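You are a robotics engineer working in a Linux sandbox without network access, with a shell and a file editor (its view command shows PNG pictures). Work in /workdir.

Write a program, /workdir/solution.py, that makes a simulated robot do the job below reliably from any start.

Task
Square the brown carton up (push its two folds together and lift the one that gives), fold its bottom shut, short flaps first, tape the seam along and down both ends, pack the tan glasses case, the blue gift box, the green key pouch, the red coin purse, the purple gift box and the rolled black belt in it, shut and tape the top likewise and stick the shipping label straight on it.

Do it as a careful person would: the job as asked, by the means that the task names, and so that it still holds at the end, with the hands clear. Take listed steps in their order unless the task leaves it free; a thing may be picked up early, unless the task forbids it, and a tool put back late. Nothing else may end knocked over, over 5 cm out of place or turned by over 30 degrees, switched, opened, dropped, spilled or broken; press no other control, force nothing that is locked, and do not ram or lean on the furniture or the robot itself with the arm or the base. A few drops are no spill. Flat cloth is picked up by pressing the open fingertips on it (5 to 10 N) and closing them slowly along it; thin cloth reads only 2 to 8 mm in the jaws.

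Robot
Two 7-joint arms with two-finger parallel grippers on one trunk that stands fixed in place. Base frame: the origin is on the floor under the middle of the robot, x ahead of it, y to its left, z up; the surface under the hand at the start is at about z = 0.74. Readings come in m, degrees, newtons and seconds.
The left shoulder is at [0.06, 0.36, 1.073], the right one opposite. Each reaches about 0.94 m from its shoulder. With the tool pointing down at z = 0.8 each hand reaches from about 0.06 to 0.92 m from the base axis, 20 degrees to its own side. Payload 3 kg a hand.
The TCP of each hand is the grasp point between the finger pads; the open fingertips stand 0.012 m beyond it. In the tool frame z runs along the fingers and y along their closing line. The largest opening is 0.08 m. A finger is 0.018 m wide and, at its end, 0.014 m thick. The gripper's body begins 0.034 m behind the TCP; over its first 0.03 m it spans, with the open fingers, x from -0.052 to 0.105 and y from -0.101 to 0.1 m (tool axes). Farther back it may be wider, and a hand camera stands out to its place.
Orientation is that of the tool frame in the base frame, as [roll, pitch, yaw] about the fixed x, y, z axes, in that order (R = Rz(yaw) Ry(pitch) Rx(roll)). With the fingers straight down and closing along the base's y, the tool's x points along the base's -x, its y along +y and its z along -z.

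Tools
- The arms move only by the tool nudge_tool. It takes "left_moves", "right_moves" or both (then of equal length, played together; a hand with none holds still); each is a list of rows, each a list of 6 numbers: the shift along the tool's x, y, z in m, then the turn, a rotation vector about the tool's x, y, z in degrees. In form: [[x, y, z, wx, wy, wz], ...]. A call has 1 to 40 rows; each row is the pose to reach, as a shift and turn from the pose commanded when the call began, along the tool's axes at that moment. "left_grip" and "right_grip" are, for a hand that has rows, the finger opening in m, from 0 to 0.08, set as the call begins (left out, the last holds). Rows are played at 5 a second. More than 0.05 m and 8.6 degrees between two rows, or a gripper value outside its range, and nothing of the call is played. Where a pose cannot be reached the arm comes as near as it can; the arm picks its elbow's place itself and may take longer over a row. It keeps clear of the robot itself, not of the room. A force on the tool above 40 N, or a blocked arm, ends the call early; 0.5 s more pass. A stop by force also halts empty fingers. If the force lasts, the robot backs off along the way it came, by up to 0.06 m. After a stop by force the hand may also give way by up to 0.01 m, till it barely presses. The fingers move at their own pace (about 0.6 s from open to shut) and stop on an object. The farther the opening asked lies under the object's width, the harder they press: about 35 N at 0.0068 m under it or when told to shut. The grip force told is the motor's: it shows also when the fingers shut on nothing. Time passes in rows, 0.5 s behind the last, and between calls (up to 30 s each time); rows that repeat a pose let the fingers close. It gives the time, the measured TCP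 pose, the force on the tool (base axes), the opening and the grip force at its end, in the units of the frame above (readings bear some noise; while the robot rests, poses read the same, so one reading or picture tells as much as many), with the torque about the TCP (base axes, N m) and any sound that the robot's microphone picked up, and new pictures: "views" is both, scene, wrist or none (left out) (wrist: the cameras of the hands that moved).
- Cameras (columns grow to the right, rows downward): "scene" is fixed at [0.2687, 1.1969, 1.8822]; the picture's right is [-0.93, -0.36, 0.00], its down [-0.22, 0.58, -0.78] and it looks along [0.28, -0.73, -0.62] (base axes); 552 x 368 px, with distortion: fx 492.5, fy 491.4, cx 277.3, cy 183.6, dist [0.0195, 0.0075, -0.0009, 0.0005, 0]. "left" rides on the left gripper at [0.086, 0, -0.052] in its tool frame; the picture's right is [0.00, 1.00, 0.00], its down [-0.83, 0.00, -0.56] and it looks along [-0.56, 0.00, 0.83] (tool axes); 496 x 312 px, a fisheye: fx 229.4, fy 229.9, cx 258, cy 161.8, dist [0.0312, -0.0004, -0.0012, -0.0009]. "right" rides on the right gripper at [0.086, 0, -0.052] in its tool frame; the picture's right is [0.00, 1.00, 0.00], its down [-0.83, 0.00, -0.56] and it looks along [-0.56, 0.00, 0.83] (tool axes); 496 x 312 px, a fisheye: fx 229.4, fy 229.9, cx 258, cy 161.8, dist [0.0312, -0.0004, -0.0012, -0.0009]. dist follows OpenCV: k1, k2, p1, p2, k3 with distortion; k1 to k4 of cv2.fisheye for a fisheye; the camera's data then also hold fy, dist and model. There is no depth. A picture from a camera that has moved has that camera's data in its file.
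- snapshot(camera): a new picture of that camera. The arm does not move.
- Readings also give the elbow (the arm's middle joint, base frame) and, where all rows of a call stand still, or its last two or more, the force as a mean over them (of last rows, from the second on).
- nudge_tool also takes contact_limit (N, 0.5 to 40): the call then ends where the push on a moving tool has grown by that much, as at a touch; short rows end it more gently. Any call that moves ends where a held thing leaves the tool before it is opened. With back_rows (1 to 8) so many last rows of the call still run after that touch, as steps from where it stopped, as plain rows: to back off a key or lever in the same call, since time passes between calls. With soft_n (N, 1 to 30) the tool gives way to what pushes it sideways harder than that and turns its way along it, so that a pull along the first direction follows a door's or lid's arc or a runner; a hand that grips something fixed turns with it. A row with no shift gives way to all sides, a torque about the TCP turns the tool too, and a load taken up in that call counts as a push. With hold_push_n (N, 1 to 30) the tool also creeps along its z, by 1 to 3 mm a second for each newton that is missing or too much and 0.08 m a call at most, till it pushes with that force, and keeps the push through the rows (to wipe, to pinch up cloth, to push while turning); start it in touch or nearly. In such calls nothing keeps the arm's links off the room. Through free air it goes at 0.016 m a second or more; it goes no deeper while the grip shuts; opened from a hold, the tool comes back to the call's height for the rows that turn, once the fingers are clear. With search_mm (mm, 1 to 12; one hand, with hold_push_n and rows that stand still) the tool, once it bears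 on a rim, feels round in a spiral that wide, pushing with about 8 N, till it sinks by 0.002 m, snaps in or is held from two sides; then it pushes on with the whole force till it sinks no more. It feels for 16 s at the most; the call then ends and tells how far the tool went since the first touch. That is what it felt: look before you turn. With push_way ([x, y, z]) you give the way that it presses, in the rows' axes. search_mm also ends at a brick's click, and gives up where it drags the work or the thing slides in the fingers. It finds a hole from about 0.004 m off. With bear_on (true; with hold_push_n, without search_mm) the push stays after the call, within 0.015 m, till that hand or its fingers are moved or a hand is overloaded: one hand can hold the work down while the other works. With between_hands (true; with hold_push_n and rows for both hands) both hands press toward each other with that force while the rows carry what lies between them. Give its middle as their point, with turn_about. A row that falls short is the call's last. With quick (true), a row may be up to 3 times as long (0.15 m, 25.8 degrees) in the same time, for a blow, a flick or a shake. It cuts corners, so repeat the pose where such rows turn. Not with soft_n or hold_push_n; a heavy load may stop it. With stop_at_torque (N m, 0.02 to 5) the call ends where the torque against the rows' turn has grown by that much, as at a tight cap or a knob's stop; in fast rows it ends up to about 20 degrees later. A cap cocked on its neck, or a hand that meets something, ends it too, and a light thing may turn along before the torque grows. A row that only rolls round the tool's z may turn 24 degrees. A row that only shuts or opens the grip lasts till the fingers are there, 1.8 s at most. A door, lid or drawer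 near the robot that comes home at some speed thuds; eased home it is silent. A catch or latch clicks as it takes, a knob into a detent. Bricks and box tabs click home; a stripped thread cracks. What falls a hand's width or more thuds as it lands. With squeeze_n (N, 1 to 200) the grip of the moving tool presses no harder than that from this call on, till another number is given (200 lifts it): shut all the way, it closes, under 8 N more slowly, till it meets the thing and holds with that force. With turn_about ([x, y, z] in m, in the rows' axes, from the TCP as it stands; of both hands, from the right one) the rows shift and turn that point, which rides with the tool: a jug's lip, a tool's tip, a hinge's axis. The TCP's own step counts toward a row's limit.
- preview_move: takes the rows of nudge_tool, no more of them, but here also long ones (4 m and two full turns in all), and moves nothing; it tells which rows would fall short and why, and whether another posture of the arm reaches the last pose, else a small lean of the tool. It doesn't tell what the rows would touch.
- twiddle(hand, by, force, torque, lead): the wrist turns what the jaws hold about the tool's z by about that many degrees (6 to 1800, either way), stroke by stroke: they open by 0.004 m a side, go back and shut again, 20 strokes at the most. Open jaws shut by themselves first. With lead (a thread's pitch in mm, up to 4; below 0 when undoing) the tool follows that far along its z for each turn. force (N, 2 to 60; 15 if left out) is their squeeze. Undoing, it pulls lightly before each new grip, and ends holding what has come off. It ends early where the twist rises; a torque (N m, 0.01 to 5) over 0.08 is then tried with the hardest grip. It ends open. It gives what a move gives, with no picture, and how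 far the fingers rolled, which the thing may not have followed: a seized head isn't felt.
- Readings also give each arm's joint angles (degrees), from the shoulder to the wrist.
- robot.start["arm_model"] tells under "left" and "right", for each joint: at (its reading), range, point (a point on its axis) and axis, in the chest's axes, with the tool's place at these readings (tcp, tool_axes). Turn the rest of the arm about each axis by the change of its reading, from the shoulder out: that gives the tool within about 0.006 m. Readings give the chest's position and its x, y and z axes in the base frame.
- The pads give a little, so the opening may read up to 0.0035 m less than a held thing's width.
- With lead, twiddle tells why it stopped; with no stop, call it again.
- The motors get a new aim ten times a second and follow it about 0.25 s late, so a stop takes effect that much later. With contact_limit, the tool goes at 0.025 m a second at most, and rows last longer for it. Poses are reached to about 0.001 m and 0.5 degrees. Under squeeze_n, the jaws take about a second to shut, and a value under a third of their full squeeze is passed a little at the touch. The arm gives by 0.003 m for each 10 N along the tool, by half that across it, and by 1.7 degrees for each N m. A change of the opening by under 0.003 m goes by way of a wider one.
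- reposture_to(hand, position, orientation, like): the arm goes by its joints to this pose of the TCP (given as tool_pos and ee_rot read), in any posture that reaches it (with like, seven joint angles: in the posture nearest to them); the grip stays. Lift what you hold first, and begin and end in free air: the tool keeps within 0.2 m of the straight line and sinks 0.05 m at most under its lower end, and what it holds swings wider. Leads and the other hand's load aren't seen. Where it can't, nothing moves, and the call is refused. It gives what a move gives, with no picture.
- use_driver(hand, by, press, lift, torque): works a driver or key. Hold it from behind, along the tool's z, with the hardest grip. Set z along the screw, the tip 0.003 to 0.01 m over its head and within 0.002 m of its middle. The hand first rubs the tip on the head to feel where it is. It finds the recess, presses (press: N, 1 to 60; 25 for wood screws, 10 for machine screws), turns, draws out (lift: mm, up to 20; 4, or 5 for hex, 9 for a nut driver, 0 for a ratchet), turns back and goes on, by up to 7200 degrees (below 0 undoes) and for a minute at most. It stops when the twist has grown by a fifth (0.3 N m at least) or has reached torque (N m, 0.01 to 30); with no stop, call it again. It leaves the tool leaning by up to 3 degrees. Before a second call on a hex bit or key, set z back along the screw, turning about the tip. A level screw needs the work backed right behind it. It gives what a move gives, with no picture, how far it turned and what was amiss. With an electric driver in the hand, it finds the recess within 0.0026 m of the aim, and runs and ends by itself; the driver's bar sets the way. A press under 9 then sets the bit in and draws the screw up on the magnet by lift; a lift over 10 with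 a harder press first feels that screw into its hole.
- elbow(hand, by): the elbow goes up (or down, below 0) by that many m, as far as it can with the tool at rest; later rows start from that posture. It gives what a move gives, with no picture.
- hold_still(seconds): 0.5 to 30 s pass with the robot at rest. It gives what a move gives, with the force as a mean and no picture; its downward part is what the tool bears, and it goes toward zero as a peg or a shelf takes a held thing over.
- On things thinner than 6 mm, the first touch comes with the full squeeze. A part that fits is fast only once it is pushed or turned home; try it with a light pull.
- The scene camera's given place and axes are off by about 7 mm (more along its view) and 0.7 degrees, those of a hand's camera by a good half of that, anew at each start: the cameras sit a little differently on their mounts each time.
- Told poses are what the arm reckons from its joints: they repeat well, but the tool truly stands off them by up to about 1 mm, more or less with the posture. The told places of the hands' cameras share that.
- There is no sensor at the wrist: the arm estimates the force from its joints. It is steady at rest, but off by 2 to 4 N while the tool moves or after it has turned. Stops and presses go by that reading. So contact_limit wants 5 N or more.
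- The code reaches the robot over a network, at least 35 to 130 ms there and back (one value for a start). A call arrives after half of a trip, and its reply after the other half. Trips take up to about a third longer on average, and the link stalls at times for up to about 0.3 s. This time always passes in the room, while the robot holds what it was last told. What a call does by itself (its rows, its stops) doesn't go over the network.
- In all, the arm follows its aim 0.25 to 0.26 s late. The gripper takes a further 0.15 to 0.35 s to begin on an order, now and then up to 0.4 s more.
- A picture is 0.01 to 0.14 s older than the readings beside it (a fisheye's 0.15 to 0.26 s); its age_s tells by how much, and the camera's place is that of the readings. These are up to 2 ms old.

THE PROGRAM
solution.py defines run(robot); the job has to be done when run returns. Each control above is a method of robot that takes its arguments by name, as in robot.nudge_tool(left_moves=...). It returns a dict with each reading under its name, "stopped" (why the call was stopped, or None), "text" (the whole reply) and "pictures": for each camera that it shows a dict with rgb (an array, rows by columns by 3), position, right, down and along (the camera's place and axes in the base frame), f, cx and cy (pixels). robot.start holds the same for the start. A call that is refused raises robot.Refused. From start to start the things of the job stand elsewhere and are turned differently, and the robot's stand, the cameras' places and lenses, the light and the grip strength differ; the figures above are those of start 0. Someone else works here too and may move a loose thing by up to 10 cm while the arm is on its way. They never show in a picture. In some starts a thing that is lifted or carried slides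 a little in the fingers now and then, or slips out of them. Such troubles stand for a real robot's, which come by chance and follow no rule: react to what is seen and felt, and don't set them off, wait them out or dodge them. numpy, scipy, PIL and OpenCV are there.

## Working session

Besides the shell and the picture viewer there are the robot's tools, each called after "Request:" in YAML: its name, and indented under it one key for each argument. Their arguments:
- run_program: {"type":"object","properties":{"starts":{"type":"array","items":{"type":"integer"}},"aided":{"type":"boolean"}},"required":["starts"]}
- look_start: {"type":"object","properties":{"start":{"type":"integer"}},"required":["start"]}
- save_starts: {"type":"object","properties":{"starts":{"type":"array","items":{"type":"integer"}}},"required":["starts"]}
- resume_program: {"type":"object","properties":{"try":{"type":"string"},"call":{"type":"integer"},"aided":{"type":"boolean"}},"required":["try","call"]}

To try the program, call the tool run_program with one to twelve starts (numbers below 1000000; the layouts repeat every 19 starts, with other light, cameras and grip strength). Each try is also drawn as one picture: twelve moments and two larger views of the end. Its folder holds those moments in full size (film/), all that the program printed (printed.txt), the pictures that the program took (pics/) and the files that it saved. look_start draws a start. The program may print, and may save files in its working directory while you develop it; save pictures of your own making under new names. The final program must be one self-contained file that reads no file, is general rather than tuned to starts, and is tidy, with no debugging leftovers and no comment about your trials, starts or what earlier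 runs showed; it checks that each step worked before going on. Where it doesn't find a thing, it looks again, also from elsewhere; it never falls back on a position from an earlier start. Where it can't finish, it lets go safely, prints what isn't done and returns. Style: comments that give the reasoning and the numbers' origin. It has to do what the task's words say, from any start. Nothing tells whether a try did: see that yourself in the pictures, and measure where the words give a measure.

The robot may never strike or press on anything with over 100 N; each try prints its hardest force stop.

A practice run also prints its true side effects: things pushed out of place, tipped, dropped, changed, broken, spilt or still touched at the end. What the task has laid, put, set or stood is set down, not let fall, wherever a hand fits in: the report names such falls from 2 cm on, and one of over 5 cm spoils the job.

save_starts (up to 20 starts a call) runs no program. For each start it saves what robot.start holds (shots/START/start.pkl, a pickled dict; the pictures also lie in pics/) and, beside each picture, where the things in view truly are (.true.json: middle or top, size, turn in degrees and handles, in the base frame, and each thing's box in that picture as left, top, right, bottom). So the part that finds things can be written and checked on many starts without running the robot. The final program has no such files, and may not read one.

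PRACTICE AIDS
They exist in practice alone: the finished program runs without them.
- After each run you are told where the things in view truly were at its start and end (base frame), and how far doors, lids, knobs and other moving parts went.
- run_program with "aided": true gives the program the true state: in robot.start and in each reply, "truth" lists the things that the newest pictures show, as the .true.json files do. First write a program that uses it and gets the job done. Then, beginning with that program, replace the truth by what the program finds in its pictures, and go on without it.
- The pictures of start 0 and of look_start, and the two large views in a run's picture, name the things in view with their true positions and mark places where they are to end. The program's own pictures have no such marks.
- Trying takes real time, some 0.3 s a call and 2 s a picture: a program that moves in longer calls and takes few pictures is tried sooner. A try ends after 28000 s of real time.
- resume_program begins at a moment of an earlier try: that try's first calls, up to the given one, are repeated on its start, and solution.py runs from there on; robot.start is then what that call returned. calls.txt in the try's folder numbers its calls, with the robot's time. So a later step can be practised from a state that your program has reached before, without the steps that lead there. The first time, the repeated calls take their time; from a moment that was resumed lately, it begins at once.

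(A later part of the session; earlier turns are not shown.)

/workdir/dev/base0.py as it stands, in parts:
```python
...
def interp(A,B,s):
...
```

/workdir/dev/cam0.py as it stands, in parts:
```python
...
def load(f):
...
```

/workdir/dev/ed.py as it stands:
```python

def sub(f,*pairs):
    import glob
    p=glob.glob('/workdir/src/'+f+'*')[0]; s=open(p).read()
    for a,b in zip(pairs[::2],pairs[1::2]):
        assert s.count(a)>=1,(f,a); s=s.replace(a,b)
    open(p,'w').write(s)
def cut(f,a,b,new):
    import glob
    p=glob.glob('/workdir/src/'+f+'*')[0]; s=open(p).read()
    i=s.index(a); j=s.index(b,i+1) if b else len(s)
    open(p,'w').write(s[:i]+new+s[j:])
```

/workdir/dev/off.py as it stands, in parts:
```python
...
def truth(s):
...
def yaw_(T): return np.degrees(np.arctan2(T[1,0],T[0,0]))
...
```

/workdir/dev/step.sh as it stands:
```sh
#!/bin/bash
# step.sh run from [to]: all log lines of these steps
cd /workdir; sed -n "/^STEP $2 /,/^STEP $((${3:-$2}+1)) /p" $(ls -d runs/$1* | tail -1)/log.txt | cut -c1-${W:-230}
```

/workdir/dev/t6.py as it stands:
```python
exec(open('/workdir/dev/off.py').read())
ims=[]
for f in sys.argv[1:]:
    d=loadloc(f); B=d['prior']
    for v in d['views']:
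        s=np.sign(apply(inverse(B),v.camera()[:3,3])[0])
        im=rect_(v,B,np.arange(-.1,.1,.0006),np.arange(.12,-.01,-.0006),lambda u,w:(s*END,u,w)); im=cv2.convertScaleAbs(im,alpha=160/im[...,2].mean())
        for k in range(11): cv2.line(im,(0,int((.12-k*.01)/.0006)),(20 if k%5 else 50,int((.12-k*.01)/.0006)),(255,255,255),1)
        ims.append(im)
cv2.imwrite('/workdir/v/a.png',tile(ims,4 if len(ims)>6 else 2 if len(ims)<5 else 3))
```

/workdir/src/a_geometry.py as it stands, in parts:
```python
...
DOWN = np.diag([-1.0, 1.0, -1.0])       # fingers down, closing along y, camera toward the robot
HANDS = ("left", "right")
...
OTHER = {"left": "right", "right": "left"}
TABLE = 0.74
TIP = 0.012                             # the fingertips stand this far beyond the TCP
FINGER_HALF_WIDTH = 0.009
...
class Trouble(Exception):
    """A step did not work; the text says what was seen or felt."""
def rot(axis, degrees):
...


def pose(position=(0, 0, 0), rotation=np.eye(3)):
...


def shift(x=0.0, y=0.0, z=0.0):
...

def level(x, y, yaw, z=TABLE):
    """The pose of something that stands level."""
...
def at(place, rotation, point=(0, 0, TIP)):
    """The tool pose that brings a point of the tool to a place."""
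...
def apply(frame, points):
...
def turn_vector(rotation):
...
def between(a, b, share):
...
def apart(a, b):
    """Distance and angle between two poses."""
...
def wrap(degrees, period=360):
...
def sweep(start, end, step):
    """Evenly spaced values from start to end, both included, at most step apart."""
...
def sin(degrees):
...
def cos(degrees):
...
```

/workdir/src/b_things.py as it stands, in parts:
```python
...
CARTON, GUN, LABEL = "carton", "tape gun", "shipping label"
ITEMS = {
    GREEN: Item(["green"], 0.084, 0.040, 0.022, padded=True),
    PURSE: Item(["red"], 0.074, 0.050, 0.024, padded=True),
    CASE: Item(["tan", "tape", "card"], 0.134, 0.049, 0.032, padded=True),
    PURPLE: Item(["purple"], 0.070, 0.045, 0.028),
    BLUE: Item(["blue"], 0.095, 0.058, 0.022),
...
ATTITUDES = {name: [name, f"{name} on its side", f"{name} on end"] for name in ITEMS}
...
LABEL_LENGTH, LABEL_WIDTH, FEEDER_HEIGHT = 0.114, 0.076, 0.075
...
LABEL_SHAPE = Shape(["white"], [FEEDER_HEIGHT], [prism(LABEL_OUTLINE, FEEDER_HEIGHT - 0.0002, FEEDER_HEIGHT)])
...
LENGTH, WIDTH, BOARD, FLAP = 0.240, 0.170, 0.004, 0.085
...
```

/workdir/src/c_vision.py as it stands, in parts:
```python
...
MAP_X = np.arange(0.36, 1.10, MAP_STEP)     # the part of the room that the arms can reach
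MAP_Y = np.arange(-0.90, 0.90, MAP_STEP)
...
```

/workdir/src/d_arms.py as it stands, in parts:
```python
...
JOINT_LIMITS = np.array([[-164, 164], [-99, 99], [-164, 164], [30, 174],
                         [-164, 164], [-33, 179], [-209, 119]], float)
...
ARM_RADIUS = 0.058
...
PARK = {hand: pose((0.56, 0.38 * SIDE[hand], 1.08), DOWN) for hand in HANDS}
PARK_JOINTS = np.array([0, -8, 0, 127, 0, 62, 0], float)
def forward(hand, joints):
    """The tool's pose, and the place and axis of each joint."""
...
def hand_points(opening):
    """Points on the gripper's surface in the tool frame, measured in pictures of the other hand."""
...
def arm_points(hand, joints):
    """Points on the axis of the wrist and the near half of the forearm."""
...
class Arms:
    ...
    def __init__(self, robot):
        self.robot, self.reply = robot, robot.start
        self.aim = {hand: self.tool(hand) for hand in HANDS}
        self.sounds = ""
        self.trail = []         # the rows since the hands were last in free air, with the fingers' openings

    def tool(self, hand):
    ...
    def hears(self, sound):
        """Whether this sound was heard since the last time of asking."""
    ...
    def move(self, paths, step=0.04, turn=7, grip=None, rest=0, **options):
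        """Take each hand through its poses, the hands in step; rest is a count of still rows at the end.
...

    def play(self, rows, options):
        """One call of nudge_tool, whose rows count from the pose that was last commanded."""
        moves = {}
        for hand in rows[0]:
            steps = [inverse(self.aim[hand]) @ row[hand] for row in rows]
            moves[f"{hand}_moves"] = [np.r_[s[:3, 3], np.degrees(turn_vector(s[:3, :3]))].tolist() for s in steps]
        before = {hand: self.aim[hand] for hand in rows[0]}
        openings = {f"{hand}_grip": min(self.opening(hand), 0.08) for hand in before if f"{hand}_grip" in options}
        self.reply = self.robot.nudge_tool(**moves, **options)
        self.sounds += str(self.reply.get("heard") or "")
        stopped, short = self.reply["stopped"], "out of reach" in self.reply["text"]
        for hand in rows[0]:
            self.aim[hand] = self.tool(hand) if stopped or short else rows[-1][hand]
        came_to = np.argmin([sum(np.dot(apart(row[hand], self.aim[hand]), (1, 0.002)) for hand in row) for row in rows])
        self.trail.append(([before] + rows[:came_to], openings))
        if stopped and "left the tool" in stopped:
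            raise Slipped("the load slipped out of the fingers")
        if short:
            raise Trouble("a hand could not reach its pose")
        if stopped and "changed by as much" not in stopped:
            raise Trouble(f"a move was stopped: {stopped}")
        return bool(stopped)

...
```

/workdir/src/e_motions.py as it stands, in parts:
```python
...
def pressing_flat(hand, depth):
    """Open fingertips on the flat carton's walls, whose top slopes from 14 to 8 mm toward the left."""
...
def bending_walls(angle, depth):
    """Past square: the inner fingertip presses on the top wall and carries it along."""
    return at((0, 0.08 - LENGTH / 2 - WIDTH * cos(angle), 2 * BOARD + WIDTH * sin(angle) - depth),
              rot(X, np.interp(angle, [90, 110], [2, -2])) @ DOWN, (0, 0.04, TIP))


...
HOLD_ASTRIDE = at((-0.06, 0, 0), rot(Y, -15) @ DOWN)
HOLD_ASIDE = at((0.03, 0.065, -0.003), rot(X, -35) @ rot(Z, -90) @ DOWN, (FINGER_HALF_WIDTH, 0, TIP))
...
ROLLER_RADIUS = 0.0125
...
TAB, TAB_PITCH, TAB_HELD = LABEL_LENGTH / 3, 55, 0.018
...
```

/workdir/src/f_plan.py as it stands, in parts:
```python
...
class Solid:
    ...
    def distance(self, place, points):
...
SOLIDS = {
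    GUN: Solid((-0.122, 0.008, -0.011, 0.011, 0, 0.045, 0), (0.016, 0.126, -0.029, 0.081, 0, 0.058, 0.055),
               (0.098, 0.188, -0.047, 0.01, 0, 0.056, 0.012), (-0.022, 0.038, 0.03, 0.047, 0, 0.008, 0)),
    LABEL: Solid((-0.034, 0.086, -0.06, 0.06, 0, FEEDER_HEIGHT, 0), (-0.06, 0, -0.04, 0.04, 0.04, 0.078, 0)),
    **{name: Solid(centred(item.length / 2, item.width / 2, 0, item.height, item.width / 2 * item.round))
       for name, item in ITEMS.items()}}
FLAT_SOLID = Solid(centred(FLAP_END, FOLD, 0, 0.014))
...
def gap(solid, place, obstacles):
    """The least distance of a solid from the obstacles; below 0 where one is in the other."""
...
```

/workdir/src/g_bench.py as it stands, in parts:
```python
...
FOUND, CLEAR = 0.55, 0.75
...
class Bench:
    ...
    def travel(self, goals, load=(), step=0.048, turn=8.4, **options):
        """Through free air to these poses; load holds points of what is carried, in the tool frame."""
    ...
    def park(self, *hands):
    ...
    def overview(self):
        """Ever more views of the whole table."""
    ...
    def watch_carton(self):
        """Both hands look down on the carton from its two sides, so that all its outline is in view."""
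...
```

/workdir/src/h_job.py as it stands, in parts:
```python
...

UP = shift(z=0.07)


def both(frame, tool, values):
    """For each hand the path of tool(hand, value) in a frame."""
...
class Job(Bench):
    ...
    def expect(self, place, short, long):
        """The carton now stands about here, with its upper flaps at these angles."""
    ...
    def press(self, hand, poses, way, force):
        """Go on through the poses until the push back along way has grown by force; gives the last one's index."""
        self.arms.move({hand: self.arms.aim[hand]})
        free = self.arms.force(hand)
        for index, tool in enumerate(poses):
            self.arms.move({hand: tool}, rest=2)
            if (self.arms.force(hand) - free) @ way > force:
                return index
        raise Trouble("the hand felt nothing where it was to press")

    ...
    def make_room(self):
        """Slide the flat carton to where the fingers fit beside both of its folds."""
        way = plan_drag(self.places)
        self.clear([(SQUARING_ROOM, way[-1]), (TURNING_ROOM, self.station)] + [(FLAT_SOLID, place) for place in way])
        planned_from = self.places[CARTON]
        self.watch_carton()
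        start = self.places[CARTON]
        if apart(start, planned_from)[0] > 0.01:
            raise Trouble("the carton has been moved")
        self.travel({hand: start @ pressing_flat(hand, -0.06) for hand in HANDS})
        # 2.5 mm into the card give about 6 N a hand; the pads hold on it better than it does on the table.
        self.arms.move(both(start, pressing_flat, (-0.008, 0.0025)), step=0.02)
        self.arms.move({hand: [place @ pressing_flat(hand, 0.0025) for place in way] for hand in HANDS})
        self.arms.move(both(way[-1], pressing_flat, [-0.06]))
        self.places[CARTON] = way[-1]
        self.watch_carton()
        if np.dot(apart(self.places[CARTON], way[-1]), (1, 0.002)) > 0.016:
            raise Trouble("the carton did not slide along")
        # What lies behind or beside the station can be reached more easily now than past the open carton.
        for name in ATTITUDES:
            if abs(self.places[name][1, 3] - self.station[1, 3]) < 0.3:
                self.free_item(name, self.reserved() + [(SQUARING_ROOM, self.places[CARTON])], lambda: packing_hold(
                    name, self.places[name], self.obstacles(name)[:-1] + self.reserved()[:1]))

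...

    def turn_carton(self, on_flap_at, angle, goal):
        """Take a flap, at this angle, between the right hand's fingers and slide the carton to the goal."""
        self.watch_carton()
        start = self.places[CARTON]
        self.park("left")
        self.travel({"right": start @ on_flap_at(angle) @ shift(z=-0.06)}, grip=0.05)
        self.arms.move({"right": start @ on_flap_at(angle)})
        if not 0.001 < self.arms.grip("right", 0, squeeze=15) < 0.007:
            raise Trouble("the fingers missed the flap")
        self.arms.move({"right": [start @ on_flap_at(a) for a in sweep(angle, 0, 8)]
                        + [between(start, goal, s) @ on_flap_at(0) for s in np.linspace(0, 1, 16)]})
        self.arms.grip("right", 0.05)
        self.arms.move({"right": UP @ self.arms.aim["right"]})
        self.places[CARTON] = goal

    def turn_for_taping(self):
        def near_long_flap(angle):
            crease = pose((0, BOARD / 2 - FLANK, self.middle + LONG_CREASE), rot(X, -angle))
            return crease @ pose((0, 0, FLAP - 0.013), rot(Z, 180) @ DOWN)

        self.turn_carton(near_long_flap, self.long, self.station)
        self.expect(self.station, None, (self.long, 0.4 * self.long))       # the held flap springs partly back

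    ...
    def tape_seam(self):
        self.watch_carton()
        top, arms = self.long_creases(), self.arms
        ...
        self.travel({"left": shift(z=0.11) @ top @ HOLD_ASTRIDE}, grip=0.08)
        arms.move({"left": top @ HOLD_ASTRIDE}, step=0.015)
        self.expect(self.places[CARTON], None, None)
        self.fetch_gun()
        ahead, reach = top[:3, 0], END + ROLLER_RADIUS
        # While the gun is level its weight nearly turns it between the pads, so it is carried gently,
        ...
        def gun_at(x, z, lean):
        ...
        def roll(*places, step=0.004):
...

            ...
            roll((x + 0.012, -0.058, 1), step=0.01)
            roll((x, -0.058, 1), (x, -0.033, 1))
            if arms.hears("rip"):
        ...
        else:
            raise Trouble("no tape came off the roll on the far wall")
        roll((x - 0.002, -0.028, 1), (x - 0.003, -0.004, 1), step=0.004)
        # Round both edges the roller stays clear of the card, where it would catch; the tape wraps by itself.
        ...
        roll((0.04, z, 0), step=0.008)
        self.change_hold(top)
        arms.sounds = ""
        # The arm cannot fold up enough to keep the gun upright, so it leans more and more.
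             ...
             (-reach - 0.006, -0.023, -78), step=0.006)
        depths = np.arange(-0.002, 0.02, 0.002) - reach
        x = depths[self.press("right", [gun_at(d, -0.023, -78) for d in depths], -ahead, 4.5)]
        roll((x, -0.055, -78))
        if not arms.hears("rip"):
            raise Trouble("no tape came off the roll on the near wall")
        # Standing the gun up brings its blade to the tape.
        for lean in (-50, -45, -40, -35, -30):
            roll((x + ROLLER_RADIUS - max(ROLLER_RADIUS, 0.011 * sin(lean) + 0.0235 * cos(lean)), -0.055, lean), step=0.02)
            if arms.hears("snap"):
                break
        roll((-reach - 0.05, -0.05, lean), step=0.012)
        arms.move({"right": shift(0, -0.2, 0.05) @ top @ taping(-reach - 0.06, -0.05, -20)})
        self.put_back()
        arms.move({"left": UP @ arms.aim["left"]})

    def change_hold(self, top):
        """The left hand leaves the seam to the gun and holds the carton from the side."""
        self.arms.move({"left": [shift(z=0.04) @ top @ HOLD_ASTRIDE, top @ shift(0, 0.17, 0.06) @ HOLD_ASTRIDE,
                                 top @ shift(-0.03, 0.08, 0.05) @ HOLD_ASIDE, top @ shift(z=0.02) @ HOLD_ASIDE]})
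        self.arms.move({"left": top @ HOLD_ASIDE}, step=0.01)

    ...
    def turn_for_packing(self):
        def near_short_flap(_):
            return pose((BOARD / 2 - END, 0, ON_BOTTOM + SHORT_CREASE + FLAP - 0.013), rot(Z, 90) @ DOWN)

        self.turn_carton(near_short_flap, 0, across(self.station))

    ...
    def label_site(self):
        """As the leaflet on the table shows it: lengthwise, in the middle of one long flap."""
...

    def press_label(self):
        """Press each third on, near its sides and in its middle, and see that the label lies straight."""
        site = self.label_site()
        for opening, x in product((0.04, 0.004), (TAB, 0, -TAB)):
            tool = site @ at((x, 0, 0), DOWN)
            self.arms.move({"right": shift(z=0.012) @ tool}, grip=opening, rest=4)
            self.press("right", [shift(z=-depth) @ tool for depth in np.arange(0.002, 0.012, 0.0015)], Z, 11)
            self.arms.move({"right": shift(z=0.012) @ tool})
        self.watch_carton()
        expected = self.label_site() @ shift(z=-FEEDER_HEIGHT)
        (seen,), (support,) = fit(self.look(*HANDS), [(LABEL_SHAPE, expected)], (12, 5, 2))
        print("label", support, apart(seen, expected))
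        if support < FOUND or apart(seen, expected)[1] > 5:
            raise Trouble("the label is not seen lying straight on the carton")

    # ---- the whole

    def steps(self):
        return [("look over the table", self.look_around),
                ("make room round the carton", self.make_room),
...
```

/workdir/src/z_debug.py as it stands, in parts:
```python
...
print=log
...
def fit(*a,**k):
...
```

View /workdir/runs/060_start143/film.png

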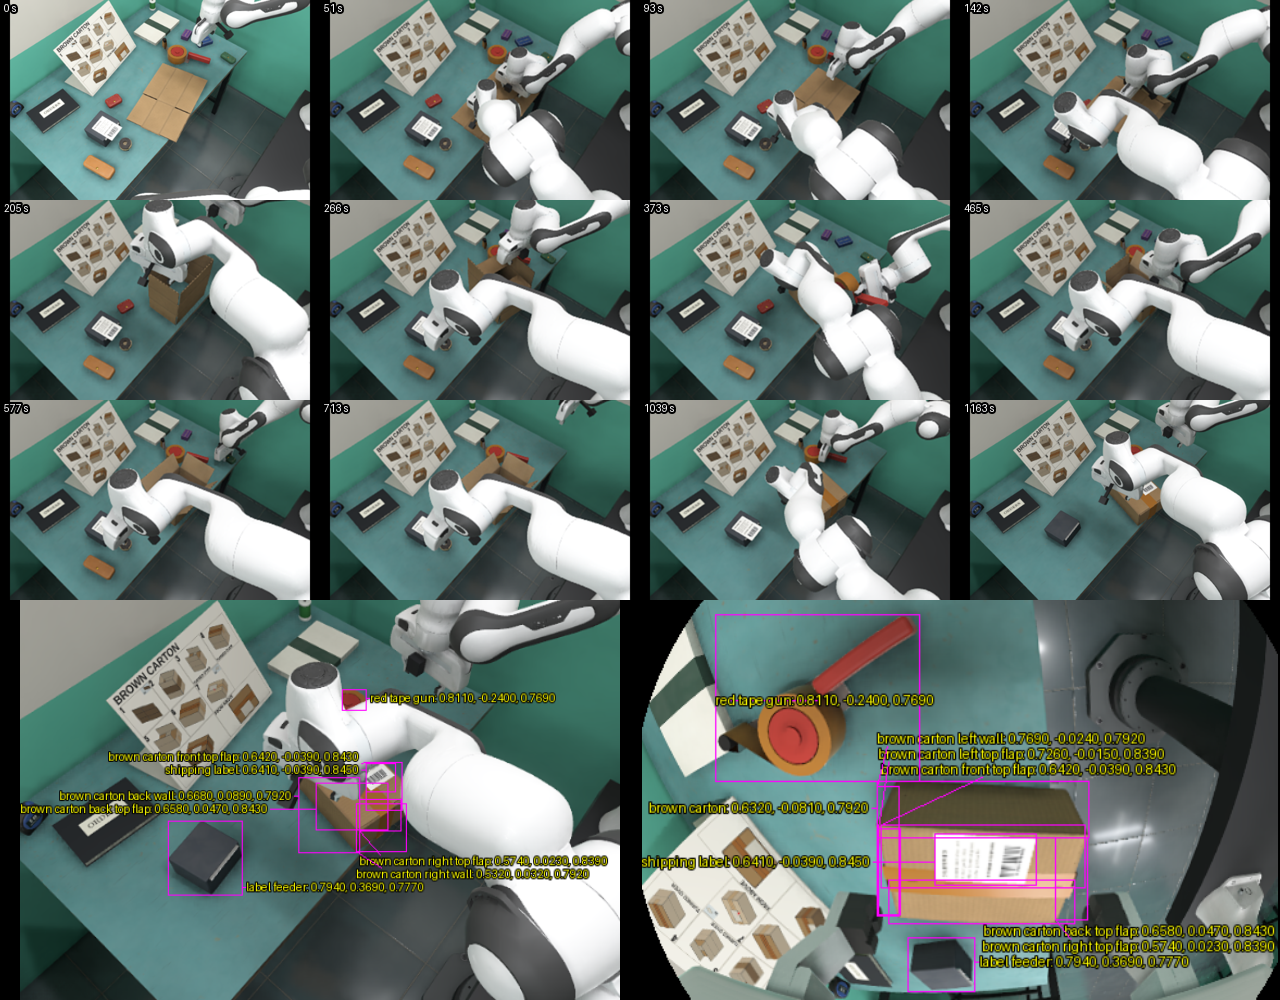

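```bash
cd /workdir && W=110 dev/step.sh 060_start143 7 | sed -n 30,47p; for r in 060_start143 060_start133 056_start129; do n=$(grep 'STEP 18' runs/$r/log.txt | sed 's/.*@//'); ls runs/$r/loc_$((n+3)).pkl; done | xargs python3 dev/t6.py
```

```text
 c112 t354 |R 791 -29 1118 F-4,-1,-4 w22 T-0.2,0.0,-0.4 w21.9 
 c113 t355 |R 790 -29 1116 F-4,-1,-3 w22 T-0.3,0.0,-0.3 w21.9 
 c114 t356 |R 790 -29 1115 F-4,0,-2 w22 T-0.2,0.0,-0.3 w21.9 
 c115 t357 |R 790 -29 1114 F-4,0,1 w22 T-0.2,0.1,-0.3 w21.9 rip
 c116 t360 |R 723 -12 1114 F-3,1,-1 w22 T-0.2,0.1,-0.3 w21.9 rip, rip
 c117 t365 |L 696 62 958 F-2,-2,-2 w80 
 c118 t366 |L 696 62 944 F-1,-2,8 w79 
 c119 t374 |R 419 71 1067 F-4,2,-2 w22 T-0.3,-0.0,-0.8 w21.9 rip, rip, rip, rip, rip
 c120 t379 |R 360 88 974 F-5,3,-4 w22 T-0.3,0.2,-0.8 w21.9 
 c121 t380 |R 360 88 974 F-5,3,-4 w22 T-0.3,0.2,-0.9 w21.9 
 c122 t381 |R 363 86 974 F-6,4,-5 w22 T-0.2,0.3,-0.9 w21.9 
 c123 t382 |R 364 86 974 F-9,5,-4 w22 T-0.2,0.5,-0.9 w21.9 rip
 c124 t383 |R 366 86 974 F-10,5,-4 w22 T-0.2,0.6,-0.9 w21.9 
 c125 t385 |R 366 86 942 F-8,4,-3 w22 T-0.4,0.6,-0.8 w22.1 rip
 c126 t387 |R 417 72 1009 F-3,2,-5 w23 T-0.2,0.1,-0.9 w22.8 
 c127 t388 |R 429 68 1017 F-4,2,-5 w23 T-0.2,0.1,-0.8 w22.8 
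 c128 t388 |R 441 66 1025 F-4,2,-4 w23 T-0.3,0.1,-0.8 w22.8 
 c129 t389 |R 453 63 1033 F-9,4,-3 w23 T-0.1,0.5,-0.8 w22.6 
```

View /workdir/v/a.png

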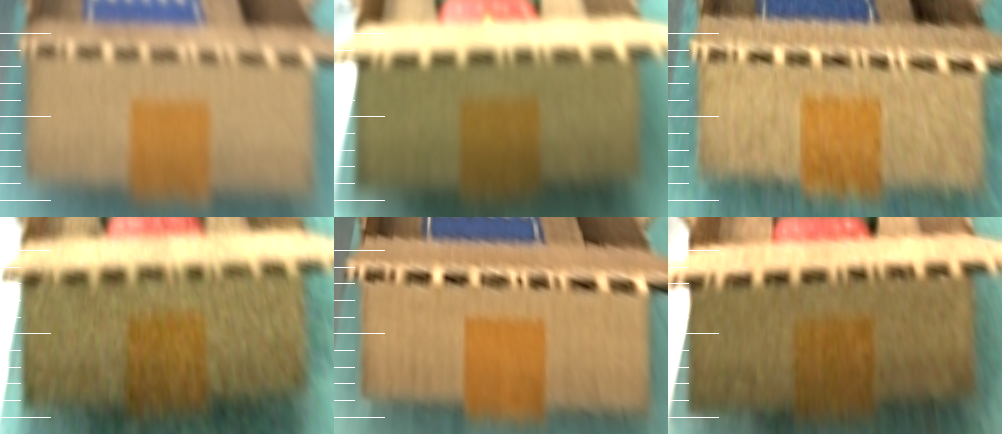

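```bash
cd /workdir && W=110 dev/step.sh 060_start143 7 | sed -n 48,50p; cat > /tmp/e.py <<'EOF'
exec(open('/workdir/dev/ed.py').read())
sub('e_','''    """Past square: the inner fingertip presses on the top wall and carries it along."""
    return at((0, 0.08 - LENGTH / 2 - WIDTH * cos(angle), 2 * BOARD + WIDTH * sin(angle) - depth),
              rot(X, np.interp(angle, [90, 110], [2, -2])) @ DOWN, (0, 0.04, TIP))
''','''    """Past square: the inner fingertip presses on the top wall and carries it along. The hand leans for reach."""
    rotation = rot(X, np.interp(angle, [90, 110], [2, -2])) @ rot(Y, np.interp(angle, [90, 131], [0, -18])) @ DOWN
    spot = (-FINGER_HALF_WIDTH, 0.08 - LENGTH / 2 - WIDTH * cos(angle), 2 * BOARD + WIDTH * sin(angle) - depth)
    return at(spot, rotation, (FINGER_HALF_WIDTH, 0.04, TIP))
''')
sub('d_','''    def play(self, rows, options):''','''    def land(self, goals):
        """Straight to poses that bear on something; the last 8 mm go slowly, as a quick touch peaks above 40 N."""
        paths = {}
        for hand, goal in goals.items():
            length = max(apart(self.aim[hand], goal)[0], 0.008)
            paths[hand] = [between(goal, self.aim[hand], left / length) for left in sweep(0.008, 0, 0.002)]
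        self.move(paths, step=0.015)

    def play(self, rows, options):''',
'''        if short:
            raise Trouble("a hand could not reach its pose")
''','''        if short and not self.escaping:
            raise Trouble("a hand could not reach its pose")
''','''        self.sounds = ""
        self.trail''','''        self.sounds = ""
        self.escaping = False   # on the way out of a trouble it does not matter if a pose is not quite reached
        self.trail''')
sub('h_','''            self.arms.move({hand: tool}, rest=2)
            if (self''','''            self.arms.move({hand: tool}, step=0.002, rest=2)
            if (self''',
'self.arms.move(both(start, pressing_flat, (-0.008, 0.0025)), step=0.02)','self.arms.land({hand: start @ pressing_flat(hand, 0.0025) for hand in HANDS})',
'''        arms.move({"left": top @ HOLD_ASTRIDE}, step=0.015)
        self.expect(self.places[CARTON], None, None)
''','''        arms.land({"left": top @ HOLD_ASTRIDE})
''','''self.arms.move({"left": top @ HOLD_ASIDE}, step=0.01)''','''self.arms.land({"left": top @ HOLD_ASIDE})''',
'''        self.change_hold(top)
''','''        self.expect(self.places[CARTON], None, None)
        self.change_hold(top)
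''','-0.058','-TAPE_LEG','(x, -0.033, 1))','(x, -0.028, 1))','roll((x - 0.002, -0.028, 1), (x - 0.003','roll((x - 0.002, -0.025, 1), (x - 0.003',
'UP = shift(z=0.07)\n','''UP = shift(z=0.07)
TAPE_LEG = 0.044        # down the end walls: as long as can be without the two strips meeting
''')
cut('h_','        depths = np.arange(-0.002, 0.02, 0.002) - reach','        arms.move({"right": shift(0, -0.2, 0.05)','''        depths = np.arange(-0.002, 0.02, 0.002) - reach
        touch = depths[self.press("right", [gun_at(d, -0.023, -78) for d in depths], -ahead, 4.5)]
        for x in touch + np.arange(0.001, 0.008, 0.002):
            roll((x, -0.023, -78))
            if arms.hears("rip"):
                break
        else:
            raise Trouble("no tape came off the roll on the near wall")
        roll((x + 0.001, -TAPE_LEG, -78))
        # Standing the gun up brings its blade to the tape.
        for lean, depth in ((-50, 0), (-45, 0), (-40, 0), (-38, 0.002), (-38, 0.005), (-38, 0.008)):
            blade = 0.011 * sin(lean) + 0.0235 * cos(lean)
            roll((x + depth - max(0, blade - ROLLER_RADIUS), -TAPE_LEG, lean), step=0.02)
            if arms.hears("snap"):
                break
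        roll((-reach - 0.05, -TAPE_LEG, lean), step=0.012)
''')
EOF
python3 /tmp/e.py; grep -h -o "row [0-9]* (row.*" runs/*/log.txt runs/*/printed.txt | head -5; grep -l "out of reach" runs/*/calls.txt | head -3; grep -A3 -E "^ *44\b" runs/060_start137/calls.txt | cut -c1-600
```

```text
 c130 t390 |R 463 61 1039 F-11,4,2 w23 T-0.1,0.6,-0.7 w23.0 
 c131 t392 |R 418 72 1042 F-3,2,-5 w23 T-0.1,0.1,-0.6 w23.0 
 c132 t394 |R 435 -133 1099 F-4,2,-5 w22 T-0.2,0.0,-0.7 w21.9 snap
row 15 (row 15: joint 2, 5 at its end (1 is at the shoulder); short by 0.017 m and 7.0 degrees)
row 3 (row 3: joint 2, 5 at its end (1 is at the shoulder); short by 0.005 m and 3.0 degrees)
row 5 (row 5: joint 2, 5 at its end (1 is at the shoulder); short by 0.004 m and 3.0 degrees)
row 7 (row 7: joint 2, 5 at its end (1 is at the shoulder); short by 0.003 m and 3.0 degrees)
row 6 (row 6: joint 2, 5 at its end (1 is at the shoulder); short by 0.003 m and 3.0 degrees)
44 103.2 s nudge_tool
45 105.8 s nudge_tool
46 108.0 s nudge_tool
47 109.0 s nudge_tool
```

```bash
cd /workdir && cat > /tmp/e.py <<'EOF'
exec(open('/workdir/dev/ed.py').read())
cut('h_','        # Standing the gun up brings','        roll((-reach - 0.05,','''        # Standing the gun up on its roller brings the blade to the tape, at about 40 degrees.
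        roll(*[(x, -TAPE_LEG, lean) for lean in sweep(-78, -46, 4)], step=0.02)
        for depth, lean in product((0, 0.003, 0.006), (-42, -38)):
            roll((x + depth, -TAPE_LEG, lean), step=0.008)
            if arms.hears("snap"):
                break
''')
EOF
python3 /tmp/e.py; cat dev/t5.py | head -40; python3 - <<'EOF'
exec(open('/workdir/dev/off.py').read())
for s in range(19):
    P=truth(s); print(s,*['%s %3.0f %4.0f %4.0f|'%(n.split()[0][:3],*P[n][:2,3]*1000,wrap(yaw_(P[n]),180)) for n in [CARTON,GUN,LABEL,*ATTITUDES]])
EOF
```

```text
exec(open('/workdir/dev/off.py').read())
def sim(s):
    P=truth(s); t0=time.time()
    st=plan_station(P); way=plan_drag(P); g=way[-1]
    ys=[P[n][1,3] for n in ITEMS]; bare=((MAP_X>.55)&(MAP_X<1.0))[:,None]&((MAP_Y>min(min(ys)-.06,P[CARTON][1,3]-.55))&(MAP_Y<max(max(ys)+.08,P[CARTON][1,3]+.58)))
    box=(standing(ON_BOTTOM,SPREAD,SPREAD)[1],across(st))
    o=['%2d'%s]
    def fix(n,carton,res,tag):
        for k in range(4):
            ob=things(P,[m for m in SOLIDS if m!=n])
            if gap(SOLIDS[n],P[n],res[1:])>0.004 and (tag=='A' or packing_hold(n,P[n],ob+res[:1])): return True
            r=plan_next_shift(n,P,carton,res,bare)
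            if not r: o.append('%s:%s FAIL %d/%d'%(tag,n.split()[0],sum(h.works(P[n],ob+[carton]) for h in sliding_holds(n,P[n])),sum(h.works(P[n],[]) for h in sliding_holds(n,P[n])))); return False
            m,*r=r; o.append('%s:%s %s%.0f'%(tag,m.split()[0],'carry' if r[0].width else 'slide',100*apart(r[1],P[m])[0])); P[m]=r[1]
    for n in ITEMS: fix(n,(FLAT_SOLID,P[CARTON]),[box,(TURNING_ROOM,st),(SQUARING_ROOM,g)]+[(FLAT_SOLID,w) for w in way],'A')
    for n in ITEMS:
        if abs(P[n][1,3]-st[1,3])<0.3: fix(n,(FLAT_SOLID,g),[box,(TURNING_ROOM,st),(SQUARING_ROOM,g)],'B')
    for n in ITEMS: fix(n,box,[box],'C'); del P[n]
    return '  '.join(o)+'  t%.0f'%(time.time()-t0)
from multiprocessing import Pool
for r in Pool(2).imap(sim,eval(sys.argv[1])): print(r)
0 car 686  -89  -15| tap 748 -372   -8| shi 876  267  -12| gre 818 -505  -62| red 904 -104   43| tan 753  232   85| pur 620 -580   58| blu 856 -623  -30| rol 667  213  -47|
1 car 734    3    2| tap 696 -281   -4| shi 790  422  -15| gre 627 -434  -87| red 825  293    7| tan 614  364  -32| pur 922 -465   53| blu 786 -384    0| rol 628  246   -6|
2 car 738  -50    0| tap 718 -367    0| shi 848  300    0| gre 595 -501  -83| red 735  240   13| tan 737  368  -74| pur 880 -517  -29| blu 707 -547  -17| rol 640  277  -77|
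3 car 738  -50    0| tap 718 -367    0| shi 848  300    0| gre 662 -498  -73| red 751  237  -62| tan 579  370  -76| pur 914 -513   38| blu 787 -570   24| rol 689  413  -58|
4 car 684  172   22| tap 719 -100   -8| shi 839  538   -7| gre 603 -247   66| red 626  457  -37| tan 719  694   81| pur 926 -238   44| blu 772 -292   25| rol 870  680  -79|
5 car 732  114   -8| tap 693 -193    5| shi 868  401    1| gre 696 -303   -1| red 740  378   -2| tan 701  576    5| pur 921 -340    1| blu 823 -374   69| rol 630  402  -79|
6 car 695   -8    6| tap 694 -305   15| shi 847  284    1| gre 922 -529   34| red 740  288   73| tan 776  438   15| pur 613 -515   82| blu 780 -519  -72| rol 650  301   53|
7 car 674  150   18| tap 735 -115    2| shi 873  543  -28| gre 649 -262  -54| red 608  428  -59| tan 840  696  -89| pur 935 -232   70| blu 772 -286  -13| rol 664  572  -11|
8 car 676  133   -1| tap 766 -193    5| shi 787  442   -1| gre 652 -319  -13| red 904  237   41| tan 864  568    0| pur 755 -448   15| blu 898 -347  -29| rol 666  415  -57|
9 car 661   52   -5| tap 687 -246   -4| shi 853  395   -3| gre 670 -420  -43| red 912  235    1| tan 744  478   60| pur 931 -327  -76| blu 792 -396   83| rol 623  406   18|
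10 car 680   26   13| tap 766 -277   17| shi 769  365    8| gre 593 -416   -6| red 886  221   76| tan 684  504   12| pur 891 -411  -77| blu 778 -435   63| rol 673  353  -15|
11 car 738  100    0| tap 718 -217    0| shi 848  450    0| gre 672 -406  -81| red 743  367  -32| tan 602  573   57| pur 914 -332   66| blu 793 -341   30| rol 618  445  -17|
12 car 738  100    0| tap 718 -217    0| shi 848  450    0| gre 686 -401  -12| red 939  263   51| tan 621  502  -87| pur 887 -383  -37| blu 763 -320   -2| rol 753  417   13|
13 car 734   46   -4| tap 682 -239  -10| shi 821  357    8| gre 584 -386   49| red 695  333   24| tan 641  493   31| pur 837 -381  -11| blu 716 -388  -26| rol 590  314   18|
14 car 709  135   -9| tap 698 -216    5| shi 856  486  -18| gre 643 -310    1| red 733  552    8| tan 595  487   85| pur 820 -335   39| blu 690 -403   49| rol 715  412   70|
15 car 738    0    0| tap 718 -317    0| shi 848  350    0| gre 603 -438   75| red 736  469   40| tan 608  483  -77| pur 919 -475   81| blu 819 -485   -3| rol 610  356  -43|
16 car 666   19   -2| tap 745 -290    7| shi 830  424  -11| gre 746 -416   -7| red 595  320  -87| tan 710  363   71| pur 917 -451   41| blu 634 -452   81| rol 601  540  -67|
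17 car 700  117   -5| tap 762 -184   -4| shi 857  453   15| gre 629 -357   39| red 938  274   73| tan 674  571  -76| pur 747 -323  -83| blu 893 -335  -49| rol 690  435   35|
18 car 738    0    0| tap 718 -317    0| shi 848  350    0| gre 625 -495   34| red 627  459   16| tan 811  472   17| pur 894 -499  -22| blu 788 -481   73| rol 625  331  -89|
```

```bash
cd /workdir && cat > dev/dry.py <<'EOF'
# kinematic dry run of the whole job: dry.py "range(19)"; numbers >= 19 are random mixtures of layouts
exec(open('/workdir/dev/off.py').read())
from scipy.spatial.distance import cdist
cv2.setNumThreads(1)
def y0(P): return (P[CARTON][1,3]+P[GUN][1,3]+.317+P[LABEL][1,3]-.35)/3
def layout(s):
    P=truth(s)
    if s<19: return P
    r=np.random.default_rng(s); Y0=r.uniform(-.08,.19)
    while 1:
        Q={}
        for n in [CARTON,GUN,LABEL,*ATTITUDES]:
            for k in range(60):
                O=truth(r.integers(19)); T=shift(r.normal()*.008,Y0-y0(O)+r.normal()*.012)@O[n]@level(0,0,r.uniform(-90,90) if n in ITEMS else r.normal()*3,0)
                if gap(SOLIDS.get(n,FLAT_SOLID),T,[(SOLIDS.get(m,FLAT_SOLID),p) for m,p in Q.items()])>(.02 if n in ITEMS else .002): Q[n]=T; break
        if len(Q)==9: return Q
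def ik(hand,q,goal):
    for _ in range(25):
        tool,places,axes=forward(hand,q)
        miss=np.r_[goal[:3,3]-tool[:3,3],.3*turn_vector(goal[:3,:3]@tool[:3,:3].T)]
        if abs(miss).max()<3e-4: break
        J=np.vstack([np.cross(axes,tool[:3,3]-places).T,.3*axes.T])
        q=np.clip(q+np.degrees(J.T@np.linalg.solve(J@J.T+1e-4*np.eye(6),miss)),*JOINT_LIMITS.T)
    return q,abs(miss).max()
class FA(Arms):
    def __init__(s,job):
        s.job=job; s.aim={'left':pose((.56,.173,1.038),DOWN),'right':pose((.613,-.325,1.01),DOWN)}; s.q={'left':np.array([15.7,-.3,4.9,124,0,56.3,20.6]),'right':np.array([5,5,-1.4,121.9,.2,53.2,3.6])}
        s.w=dict(left=.08,right=.08); s.trail=[]; s.sounds=''; s.robot=type('R',(),dict(Refused=KeyError)); s.escaping=False
    def tool(s,h): return s.aim[h].copy()
    def joints(s,h): return s.q[h]
    def force(s,h): return np.zeros(3)
    def opening(s,h): return s.w[h]
    def hears(s,x): return True
    def wait(s,x): pass
    def straighten(s,h):
        if abs(s.q[h]-PARK_JOINTS).max()>12: s.q[h]=ik(h,PARK_JOINTS,PARK[h])[0]
    def grip(s,h,o,squeeze=200):
        j=s.job
        if o==0: f=sys._getframe(1); o=f.f_locals['hold'].width if 'hold' in f.f_locals else .022 if 'gun' in f.f_code.co_name else .003
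        s.w[h]=o; return o
    def play(s,rows,opt):
        j=s.job
        for h in rows[0]: s.w[h]=opt.get(h+'_grip',s.w[h])
        for row in rows:
            for h,T in row.items():
                if np.dot(apart(T,s.aim[h]),(1,.002))<1e-4: continue
                s.q[h],m=ik(h,s.q[h],T); s.aim[h]=T
                if m>1e-3: j.note(h[0]+' SHORT',-m*1000,0)
                mg=np.minimum(s.q[h]-JOINT_LIMITS[:,0],JOINT_LIMITS[:,1]-s.q[h]); j.note('%s j%d'%(h[0],mg.argmin()+1),mg.min(),5)
                pts=apply(T,hand_points(s.w[h])); ap=arm_points(h,s.q[h])
                if j.load and j.load.hand==h and T[2,3]>j.load.taken_at[2,3]+.005: pts=np.vstack([pts,apply(T,np.vstack(j.load.corners))])
                j.note(h[0]+' arm-table',(ap[:,2].min()-TABLE-ARM_RADIUS)*1000,5)
                for n,p in j.places.items():
                    if n==CARTON or n==j.focus or j.load and n==j.load.name or apart(p,T)[0]>.5: continue
                    j.note(h[0]+' '+n.split()[0],1000*min(SOLIDS[n].distance(p,pts),SOLIDS[n].distance(p,ap)-ARM_RADIUS+.004),3)
            A,B=(np.vstack([arm_points(h,s.q[h]),apply(s.aim[h],[(0,0,-.13)])]) for h in HANDS); j.note('arms',cdist(A,B).min()*1000-116,5)
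        return False
class Dry(Job):
    def __init__(s,P):
        global Arms
        A=Arms; Arms=lambda r: FA(s); super().__init__(None); Arms=A
        s.P=P; s.notes={}; s.focus=None; s.sq=0; s.shifts=0
    def note(s,k,v,lim):
        if v<lim: s.notes[s.i,k]=min(v,s.notes.get((s.i,k),lim))
    def look(s,*h): return [type('V',(),dict(share=lambda *a:0))()]
    def survey(s,names):
        for v in s.overview(): break
        s.places.update(s.P)
    def map_table(s,v):
        y=y0(s.P); s.bare=((MAP_X>.55)&(MAP_X<1.0))[:,None]&((MAP_Y>min(y-.58,min(s.P[n][1,3] for n in s.P)-.06))&(MAP_Y<y+.66))
    def locate(s,n,v): return 0
    def approach(s,n,h): s.focus=n; return super().approach(n,h)
    def visit(s,n,*a,**k): super().visit(n,*a,**k); s.focus=n
    def shift_item(s,*a): s.shifts+=1; return super().shift_item(*a)
    def press(s,h,poses,way,f,*a,**k): i=len(poses)//2-1; s.arms.move({h:poses[i]}); return i
    def squeeze(s): s.sq+=8; return s.sq
    def handle_distance(s): return 0
    def check_label(s): pass
    def check_tape(s,*a): pass
    def check_packed(s,*a): pass
def sim(k):
    global print
    print=lambda *a: None
    j=Dry(layout(k)); o=''
    for j.i,(t,f) in enumerate(j.steps()):
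        try: f()
        except Trouble as e: o='TROUBLE %d %s'%(j.i,e); break
    return '%d st%.2f sh%d '%(k,j.station[1,3],j.shifts)+', '.join('%d:%s %.0f'%(*a,v) for a,v in j.notes.items())+' '+o
if __name__=='__main__':
    from multiprocessing import Pool
    for r in Pool(2).imap(sim,eval(sys.argv[1])): print(r,flush=True)
EOF
nproc; time OMP_NUM_THREADS=1 python3 dev/dry.py "range(19)"
```

```text
2multiprocessing.pool.RemoteTraceback: 
"""
Traceback (most recent call last):
  File "/workdir/dev/dry.py", line 86, in sim
    try: f()
         ~^^
  File "/workdir/src/h_job.py", line 546, in press_label
    (seen,), (support,) = fit(self.look(*HANDS), [(LABEL_SHAPE, expected)], (12, 5, 2))
                          ~~~^^^^^^^^^^^^^^^^^^^^^^^^^^^^^^^^^^^^^^^^^^^^^^^^^^^^^^^^^^
  File "/workdir/src/c_vision.py", line 203, in fit
    mounts = views[0].mounts
             ^^^^^^^^^^^^^^^
AttributeError: 'V' object has no attribute 'mounts'
"""

The above exception was the direct cause of the following exception:

Traceback (most recent call last):
  File "/workdir/dev/dry.py", line 91, in <module>
    for r in Pool(2).imap(sim,eval(sys.argv[1])): print(r,flush=True)
             ~~~~~~~~~~~~^^^^^^^^^^^^^^^^^^^^^^^
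AttributeError: 'V' object has no attribute 'mounts'

real	0m16.577s
user	0m32.320s
sys	0m0.094s
```

```bash
cd /workdir && cat > /tmp/e.py <<'EOF'
exec(open('/workdir/dev/ed.py').read())
cut('h_','    def press_label','    # ---- the whole','''    def press_label(self):
        """Press each third on, near its sides and in its middle; 6 mm beyond the touch give about 12 N."""
        site = self.label_site()
        self.travel({"right": site @ at((TAB, 0, 0.05), DOWN)})
        for opening, x in product((0.04, 0.004), (TAB, 0, -TAB)):
            above, pressed = (site @ at((x, 0, z), DOWN) for z in (0.01, -0.006))
            self.arms.move({"right": above}, grip=opening, rest=4)
            self.arms.move({"right": [pressed] * 5 + [above]}, step=0.002)
        self.check_label()

    def check_label(self):
        self.watch_carton()
        expected = self.label_site() @ shift(z=-FEEDER_HEIGHT)
        (seen,), (support,) = fit(self.look(*HANDS), [(LABEL_SHAPE, expected)], (12, 5, 2))
        print("label", support, apart(seen, expected))
        if support < FOUND or apart(seen, expected)[1] > 5:
            raise Trouble("the label is not seen lying straight on the carton")

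''')
EOF
python3 /tmp/e.py; time OMP_NUM_THREADS=1 python3 dev/dry.py "range(19)"
```

```text
0 st-0.00 sh5  
1 st-0.00 sh5  
2 st-0.00 sh2  
3 st-0.00 sh3  
4 st0.16 sh3 10:r SHORT -710, 10:r j4 0, 10:r arm-table -26, 10:r j1 0, 11:r SHORT -752, 11:r j4 0, 11:r j1 0, 11:arms -16, 11:r j5 0, 12:r j1 0, 12:r SHORT -358, 13:r SHORT -156, 13:r j1 0, 14:r SHORT -193, 14:r j4 0, 14:r arm-table -108, 14:r j2 0, 15:r SHORT -51, 15:r j4 0, 16:r j4 0, 16:r SHORT -187, 17:r SHORT -52, 17:r j4 0 
5 st0.07 sh2  
6 st-0.00 sh3  
7 st0.12 sh2 10:r SHORT -340, 10:r j4 0, 11:r SHORT -103, 11:r j4 0, 12:r SHORT -49, 12:r j4 0, 14:r SHORT -49, 14:r j4 0, 16:r SHORT -32, 16:r j4 0 
8 st0.04 sh2 1:l j7 4 
9 st0.01 sh3 16:r tape -10 
10 st-0.00 sh2 17:l shipping 0 
11 st0.03 sh2  
12 st0.03 sh2  
13 st0.01 sh3  
14 st0.04 sh2  
15 st-0.00 sh2  
16 st-0.00 sh1  
17 st0.05 sh2  
18 st-0.00 sh1  
real	1m33.502s
user	2m59.783s
sys	0m0.208s
```

```bash
cd /workdir && cat > /tmp/e.py <<'EOF'
exec(open('/workdir/dev/ed.py').read())
cut('h_','    def turn_carton','    def turn_for_taping','''    def turn_carton(self, hand, on_flap_at, angle, goal):
        """Take a flap, at this angle, between the fingers and slide the carton to the goal."""
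        self.watch_carton()
        start = self.places[CARTON]
        self.park(OTHER[hand])
        self.travel({hand: start @ on_flap_at(angle) @ shift(z=-0.06)}, grip=0.05)
        self.arms.move({hand: start @ on_flap_at(angle)})
        if not 0.001 < self.arms.grip(hand, 0, squeeze=15) < 0.007:
            raise Trouble("the fingers missed the flap")
        self.arms.move({hand: [start @ on_flap_at(a) for a in sweep(angle, 0, 8)]
                        + [between(start, goal, s) @ on_flap_at(0) for s in np.linspace(0, 1, 16)]})
        self.arms.grip(hand, 0.05)
        self.arms.move({hand: UP @ self.arms.aim[hand]})
        self.places[CARTON] = goal

''')
sub('h_','self.turn_carton(near_long_flap','self.turn_carton("right", near_long_flap','self.turn_carton(near_short_flap','self.turn_carton("left", near_short_flap','FLAP - 0.013), rot(Z, 90) @ DOWN)','FLAP - 0.013), rot(Z, -90) @ DOWN)')
p='/workdir/dev/dry.py'; s=open(p).read()
s=s.replace("        if v<lim: s.notes[s.i,k]=","        if v<lim:\n            f=sys._getframe(1)\n            while 'h_job' not in f.f_code.co_filename: f=f.f_back\n            k+='@%s%d'%(f.f_code.co_name,f.f_lineno)\n            s.notes[s.i,k]=")
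open(p,'w').write(s)
EOF
python3 /tmp/e.py; time OMP_NUM_THREADS=1 python3 dev/dry.py "[4,7,9,10,0]+list(range(19,75))" | awk 'NF>3' | cut -c1-330
```

```text
4 st0.16 sh3 12:r SHORT@pack465 -192, 12:r j4@pack465 0, 12:r SHORT@pack475 -189, 12:r j4@pack475 0, 12:r j4@put_down87 4, 12:r SHORT@push_along488 -132, 12:r j4@push_along488 0, 12:r j2@push_along488 0, 12:r arm-table@push_along488 -109, 12:r SHORT@push_along489 -190, 12:r SHORT@push_along491 -161, 12:r j4@push_along491 0, 12:r
7 st0.12 sh2 12:r SHORT@pack465 -27, 12:r j4@pack465 0, 12:r j4@push_along488 0, 12:r SHORT@push_along488 -49, 12:r SHORT@push_along489 -32, 12:r j4@push_along489 0, 12:r SHORT@push_along491 -27, 12:r j4@push_along491 0, 12:r SHORT@pack483 -32, 12:r j4@pack483 0, 14:r SHORT@pack465 -27, 14:r j4@pack465 0, 14:r SHORT@pack475 -36,
9 st0.01 sh3 16:r tape@shift_item113 -10 
10 st-0.00 sh2 17:l shipping@pick83 0 
24 st-0.00 sh1  TROUBLE 13 the fingers cannot get at the red coin purse
25 st-0.00 sh1  TROUBLE 13 the fingers cannot get at the red coin purse
26 st0.02 sh1  TROUBLE 13 the fingers cannot get at the red coin purse
31 st0.10 sh2 12:r SHORT@pack483 -31, 12:r j4@pack483 0, 14:r SHORT@pack483 -32, 14:r j4@pack483 0, 16:r SHORT@pack483 -33, 16:r j4@pack483 0 
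32 st-0.00 sh3 13:l j7@approach65 0, 13:l j7@pick74 1, 13:l j7@pick75 1, 13:l j7@pick83 0, 13:l j7@pack465 0, 13:l SHORT@pack465 -1 
35 st-0.00 sh3 13:l j7@pack465 4 
36 st-0.00 sh0  TROUBLE 13 the fingers cannot get at the red coin purse
37 st0.01 sh1 17:l j7@approach65 4, 17:l j7@pick74 4, 17:l j7@pick75 4, 17:l j7@pick83 4, 17:l j7@pack465 4 
39 st-0.00 sh3 1:l j7@shift_item111 5, 13:l j7@approach65 4, 13:l j7@pick74 4, 13:l j7@pick75 3, 13:l j7@pick83 3, 13:l j7@pack465 4 
41 st0.08 sh5 1:r j4@make_room168 4, 7:r j5@roll338 4 
43 st0.04 sh3 12:r j4@pack465 1, 15:l shipping@pick83 -2 
44 st-0.00 sh3  TROUBLE 13 the fingers cannot get at the red coin purse
46 st0.10 sh3 12:r SHORT@pack483 -31, 12:r j4@pack483 0, 14:r SHORT@pack483 -31, 14:r j4@pack483 0, 16:r tape@shift_item113 2, 16:r SHORT@pack483 -31, 16:r j4@pack483 0 
47 st0.03 sh3 13:l j7@approach65 2, 13:l j7@pick74 2, 13:l j7@pick75 2, 13:l j7@pick83 2, 13:l j7@pack465 2, 15:l j7@shift_item110 5, 15:l j7@shift_item111 5 
50 st0.06 sh3 15:l j7@approach65 2, 15:l j7@pick74 2, 15:l j7@pick75 2, 15:l j7@pick83 2, 15:l j7@pack465 2 
51 st0.15 sh0 12:r SHORT@pack465 -180, 12:r j4@pack465 0, 12:r SHORT@pack475 -64, 12:r j4@pack475 0, 12:r SHORT@push_along488 -206, 12:r j4@push_along488 0, 12:r SHORT@push_along489 -18, 12:r j2@push_along489 0, 12:r arm-table@push_along489 -108, 12:r SHORT@push_along491 -181, 12:r j4@push_along491 0, 12:r j4@push_along494 0, 12
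53 st-0.00 sh2  TROUBLE 14 the fingers cannot get at the green key pouch
54 st-0.00 sh3 13:l j7@approach65 5, 13:l j7@pick83 5, 13:l j7@pack465 3 
57 st0.02 sh0  TROUBLE 13 the fingers cannot get at the red coin purse
60 st-0.00 sh2 14:r j7@approach65 0, 14:r j7@pick74 0, 14:r j7@pick75 0, 14:r j7@pick83 0, 14:r j7@pack465 3 
64 st0.11 sh1 12:r j4@push_along488 0, 12:r SHORT@push_along489 -29, 12:r j4@push_along489 0, 12:r SHORT@pack483 -68, 12:r j4@pack483 0, 14:r j4@put_down87 0, 14:r SHORT@put_down87 -8, 14:r SHORT@pack483 -68, 14:r j4@pack483 0, 16:r SHORT@pack483 -70, 16:r j4@pack483 0 
69 st-0.00 sh1  TROUBLE 16 the fingers cannot get at the purple gift box
71 st-0.00 sh2 1:l j6@shift_item105 0, 1:l SHORT@shift_item105 -3, 1:l j6@shift_item106 1, 1:l j6@put_down87 1, 1:l j6@shift_item115 0, 2:l j6@square_up184 0 
72 st0.08 sh1 17:l shipping@pick83 0 
real	4m33.453s
user	8m52.031s
sys	0m0.464s
```

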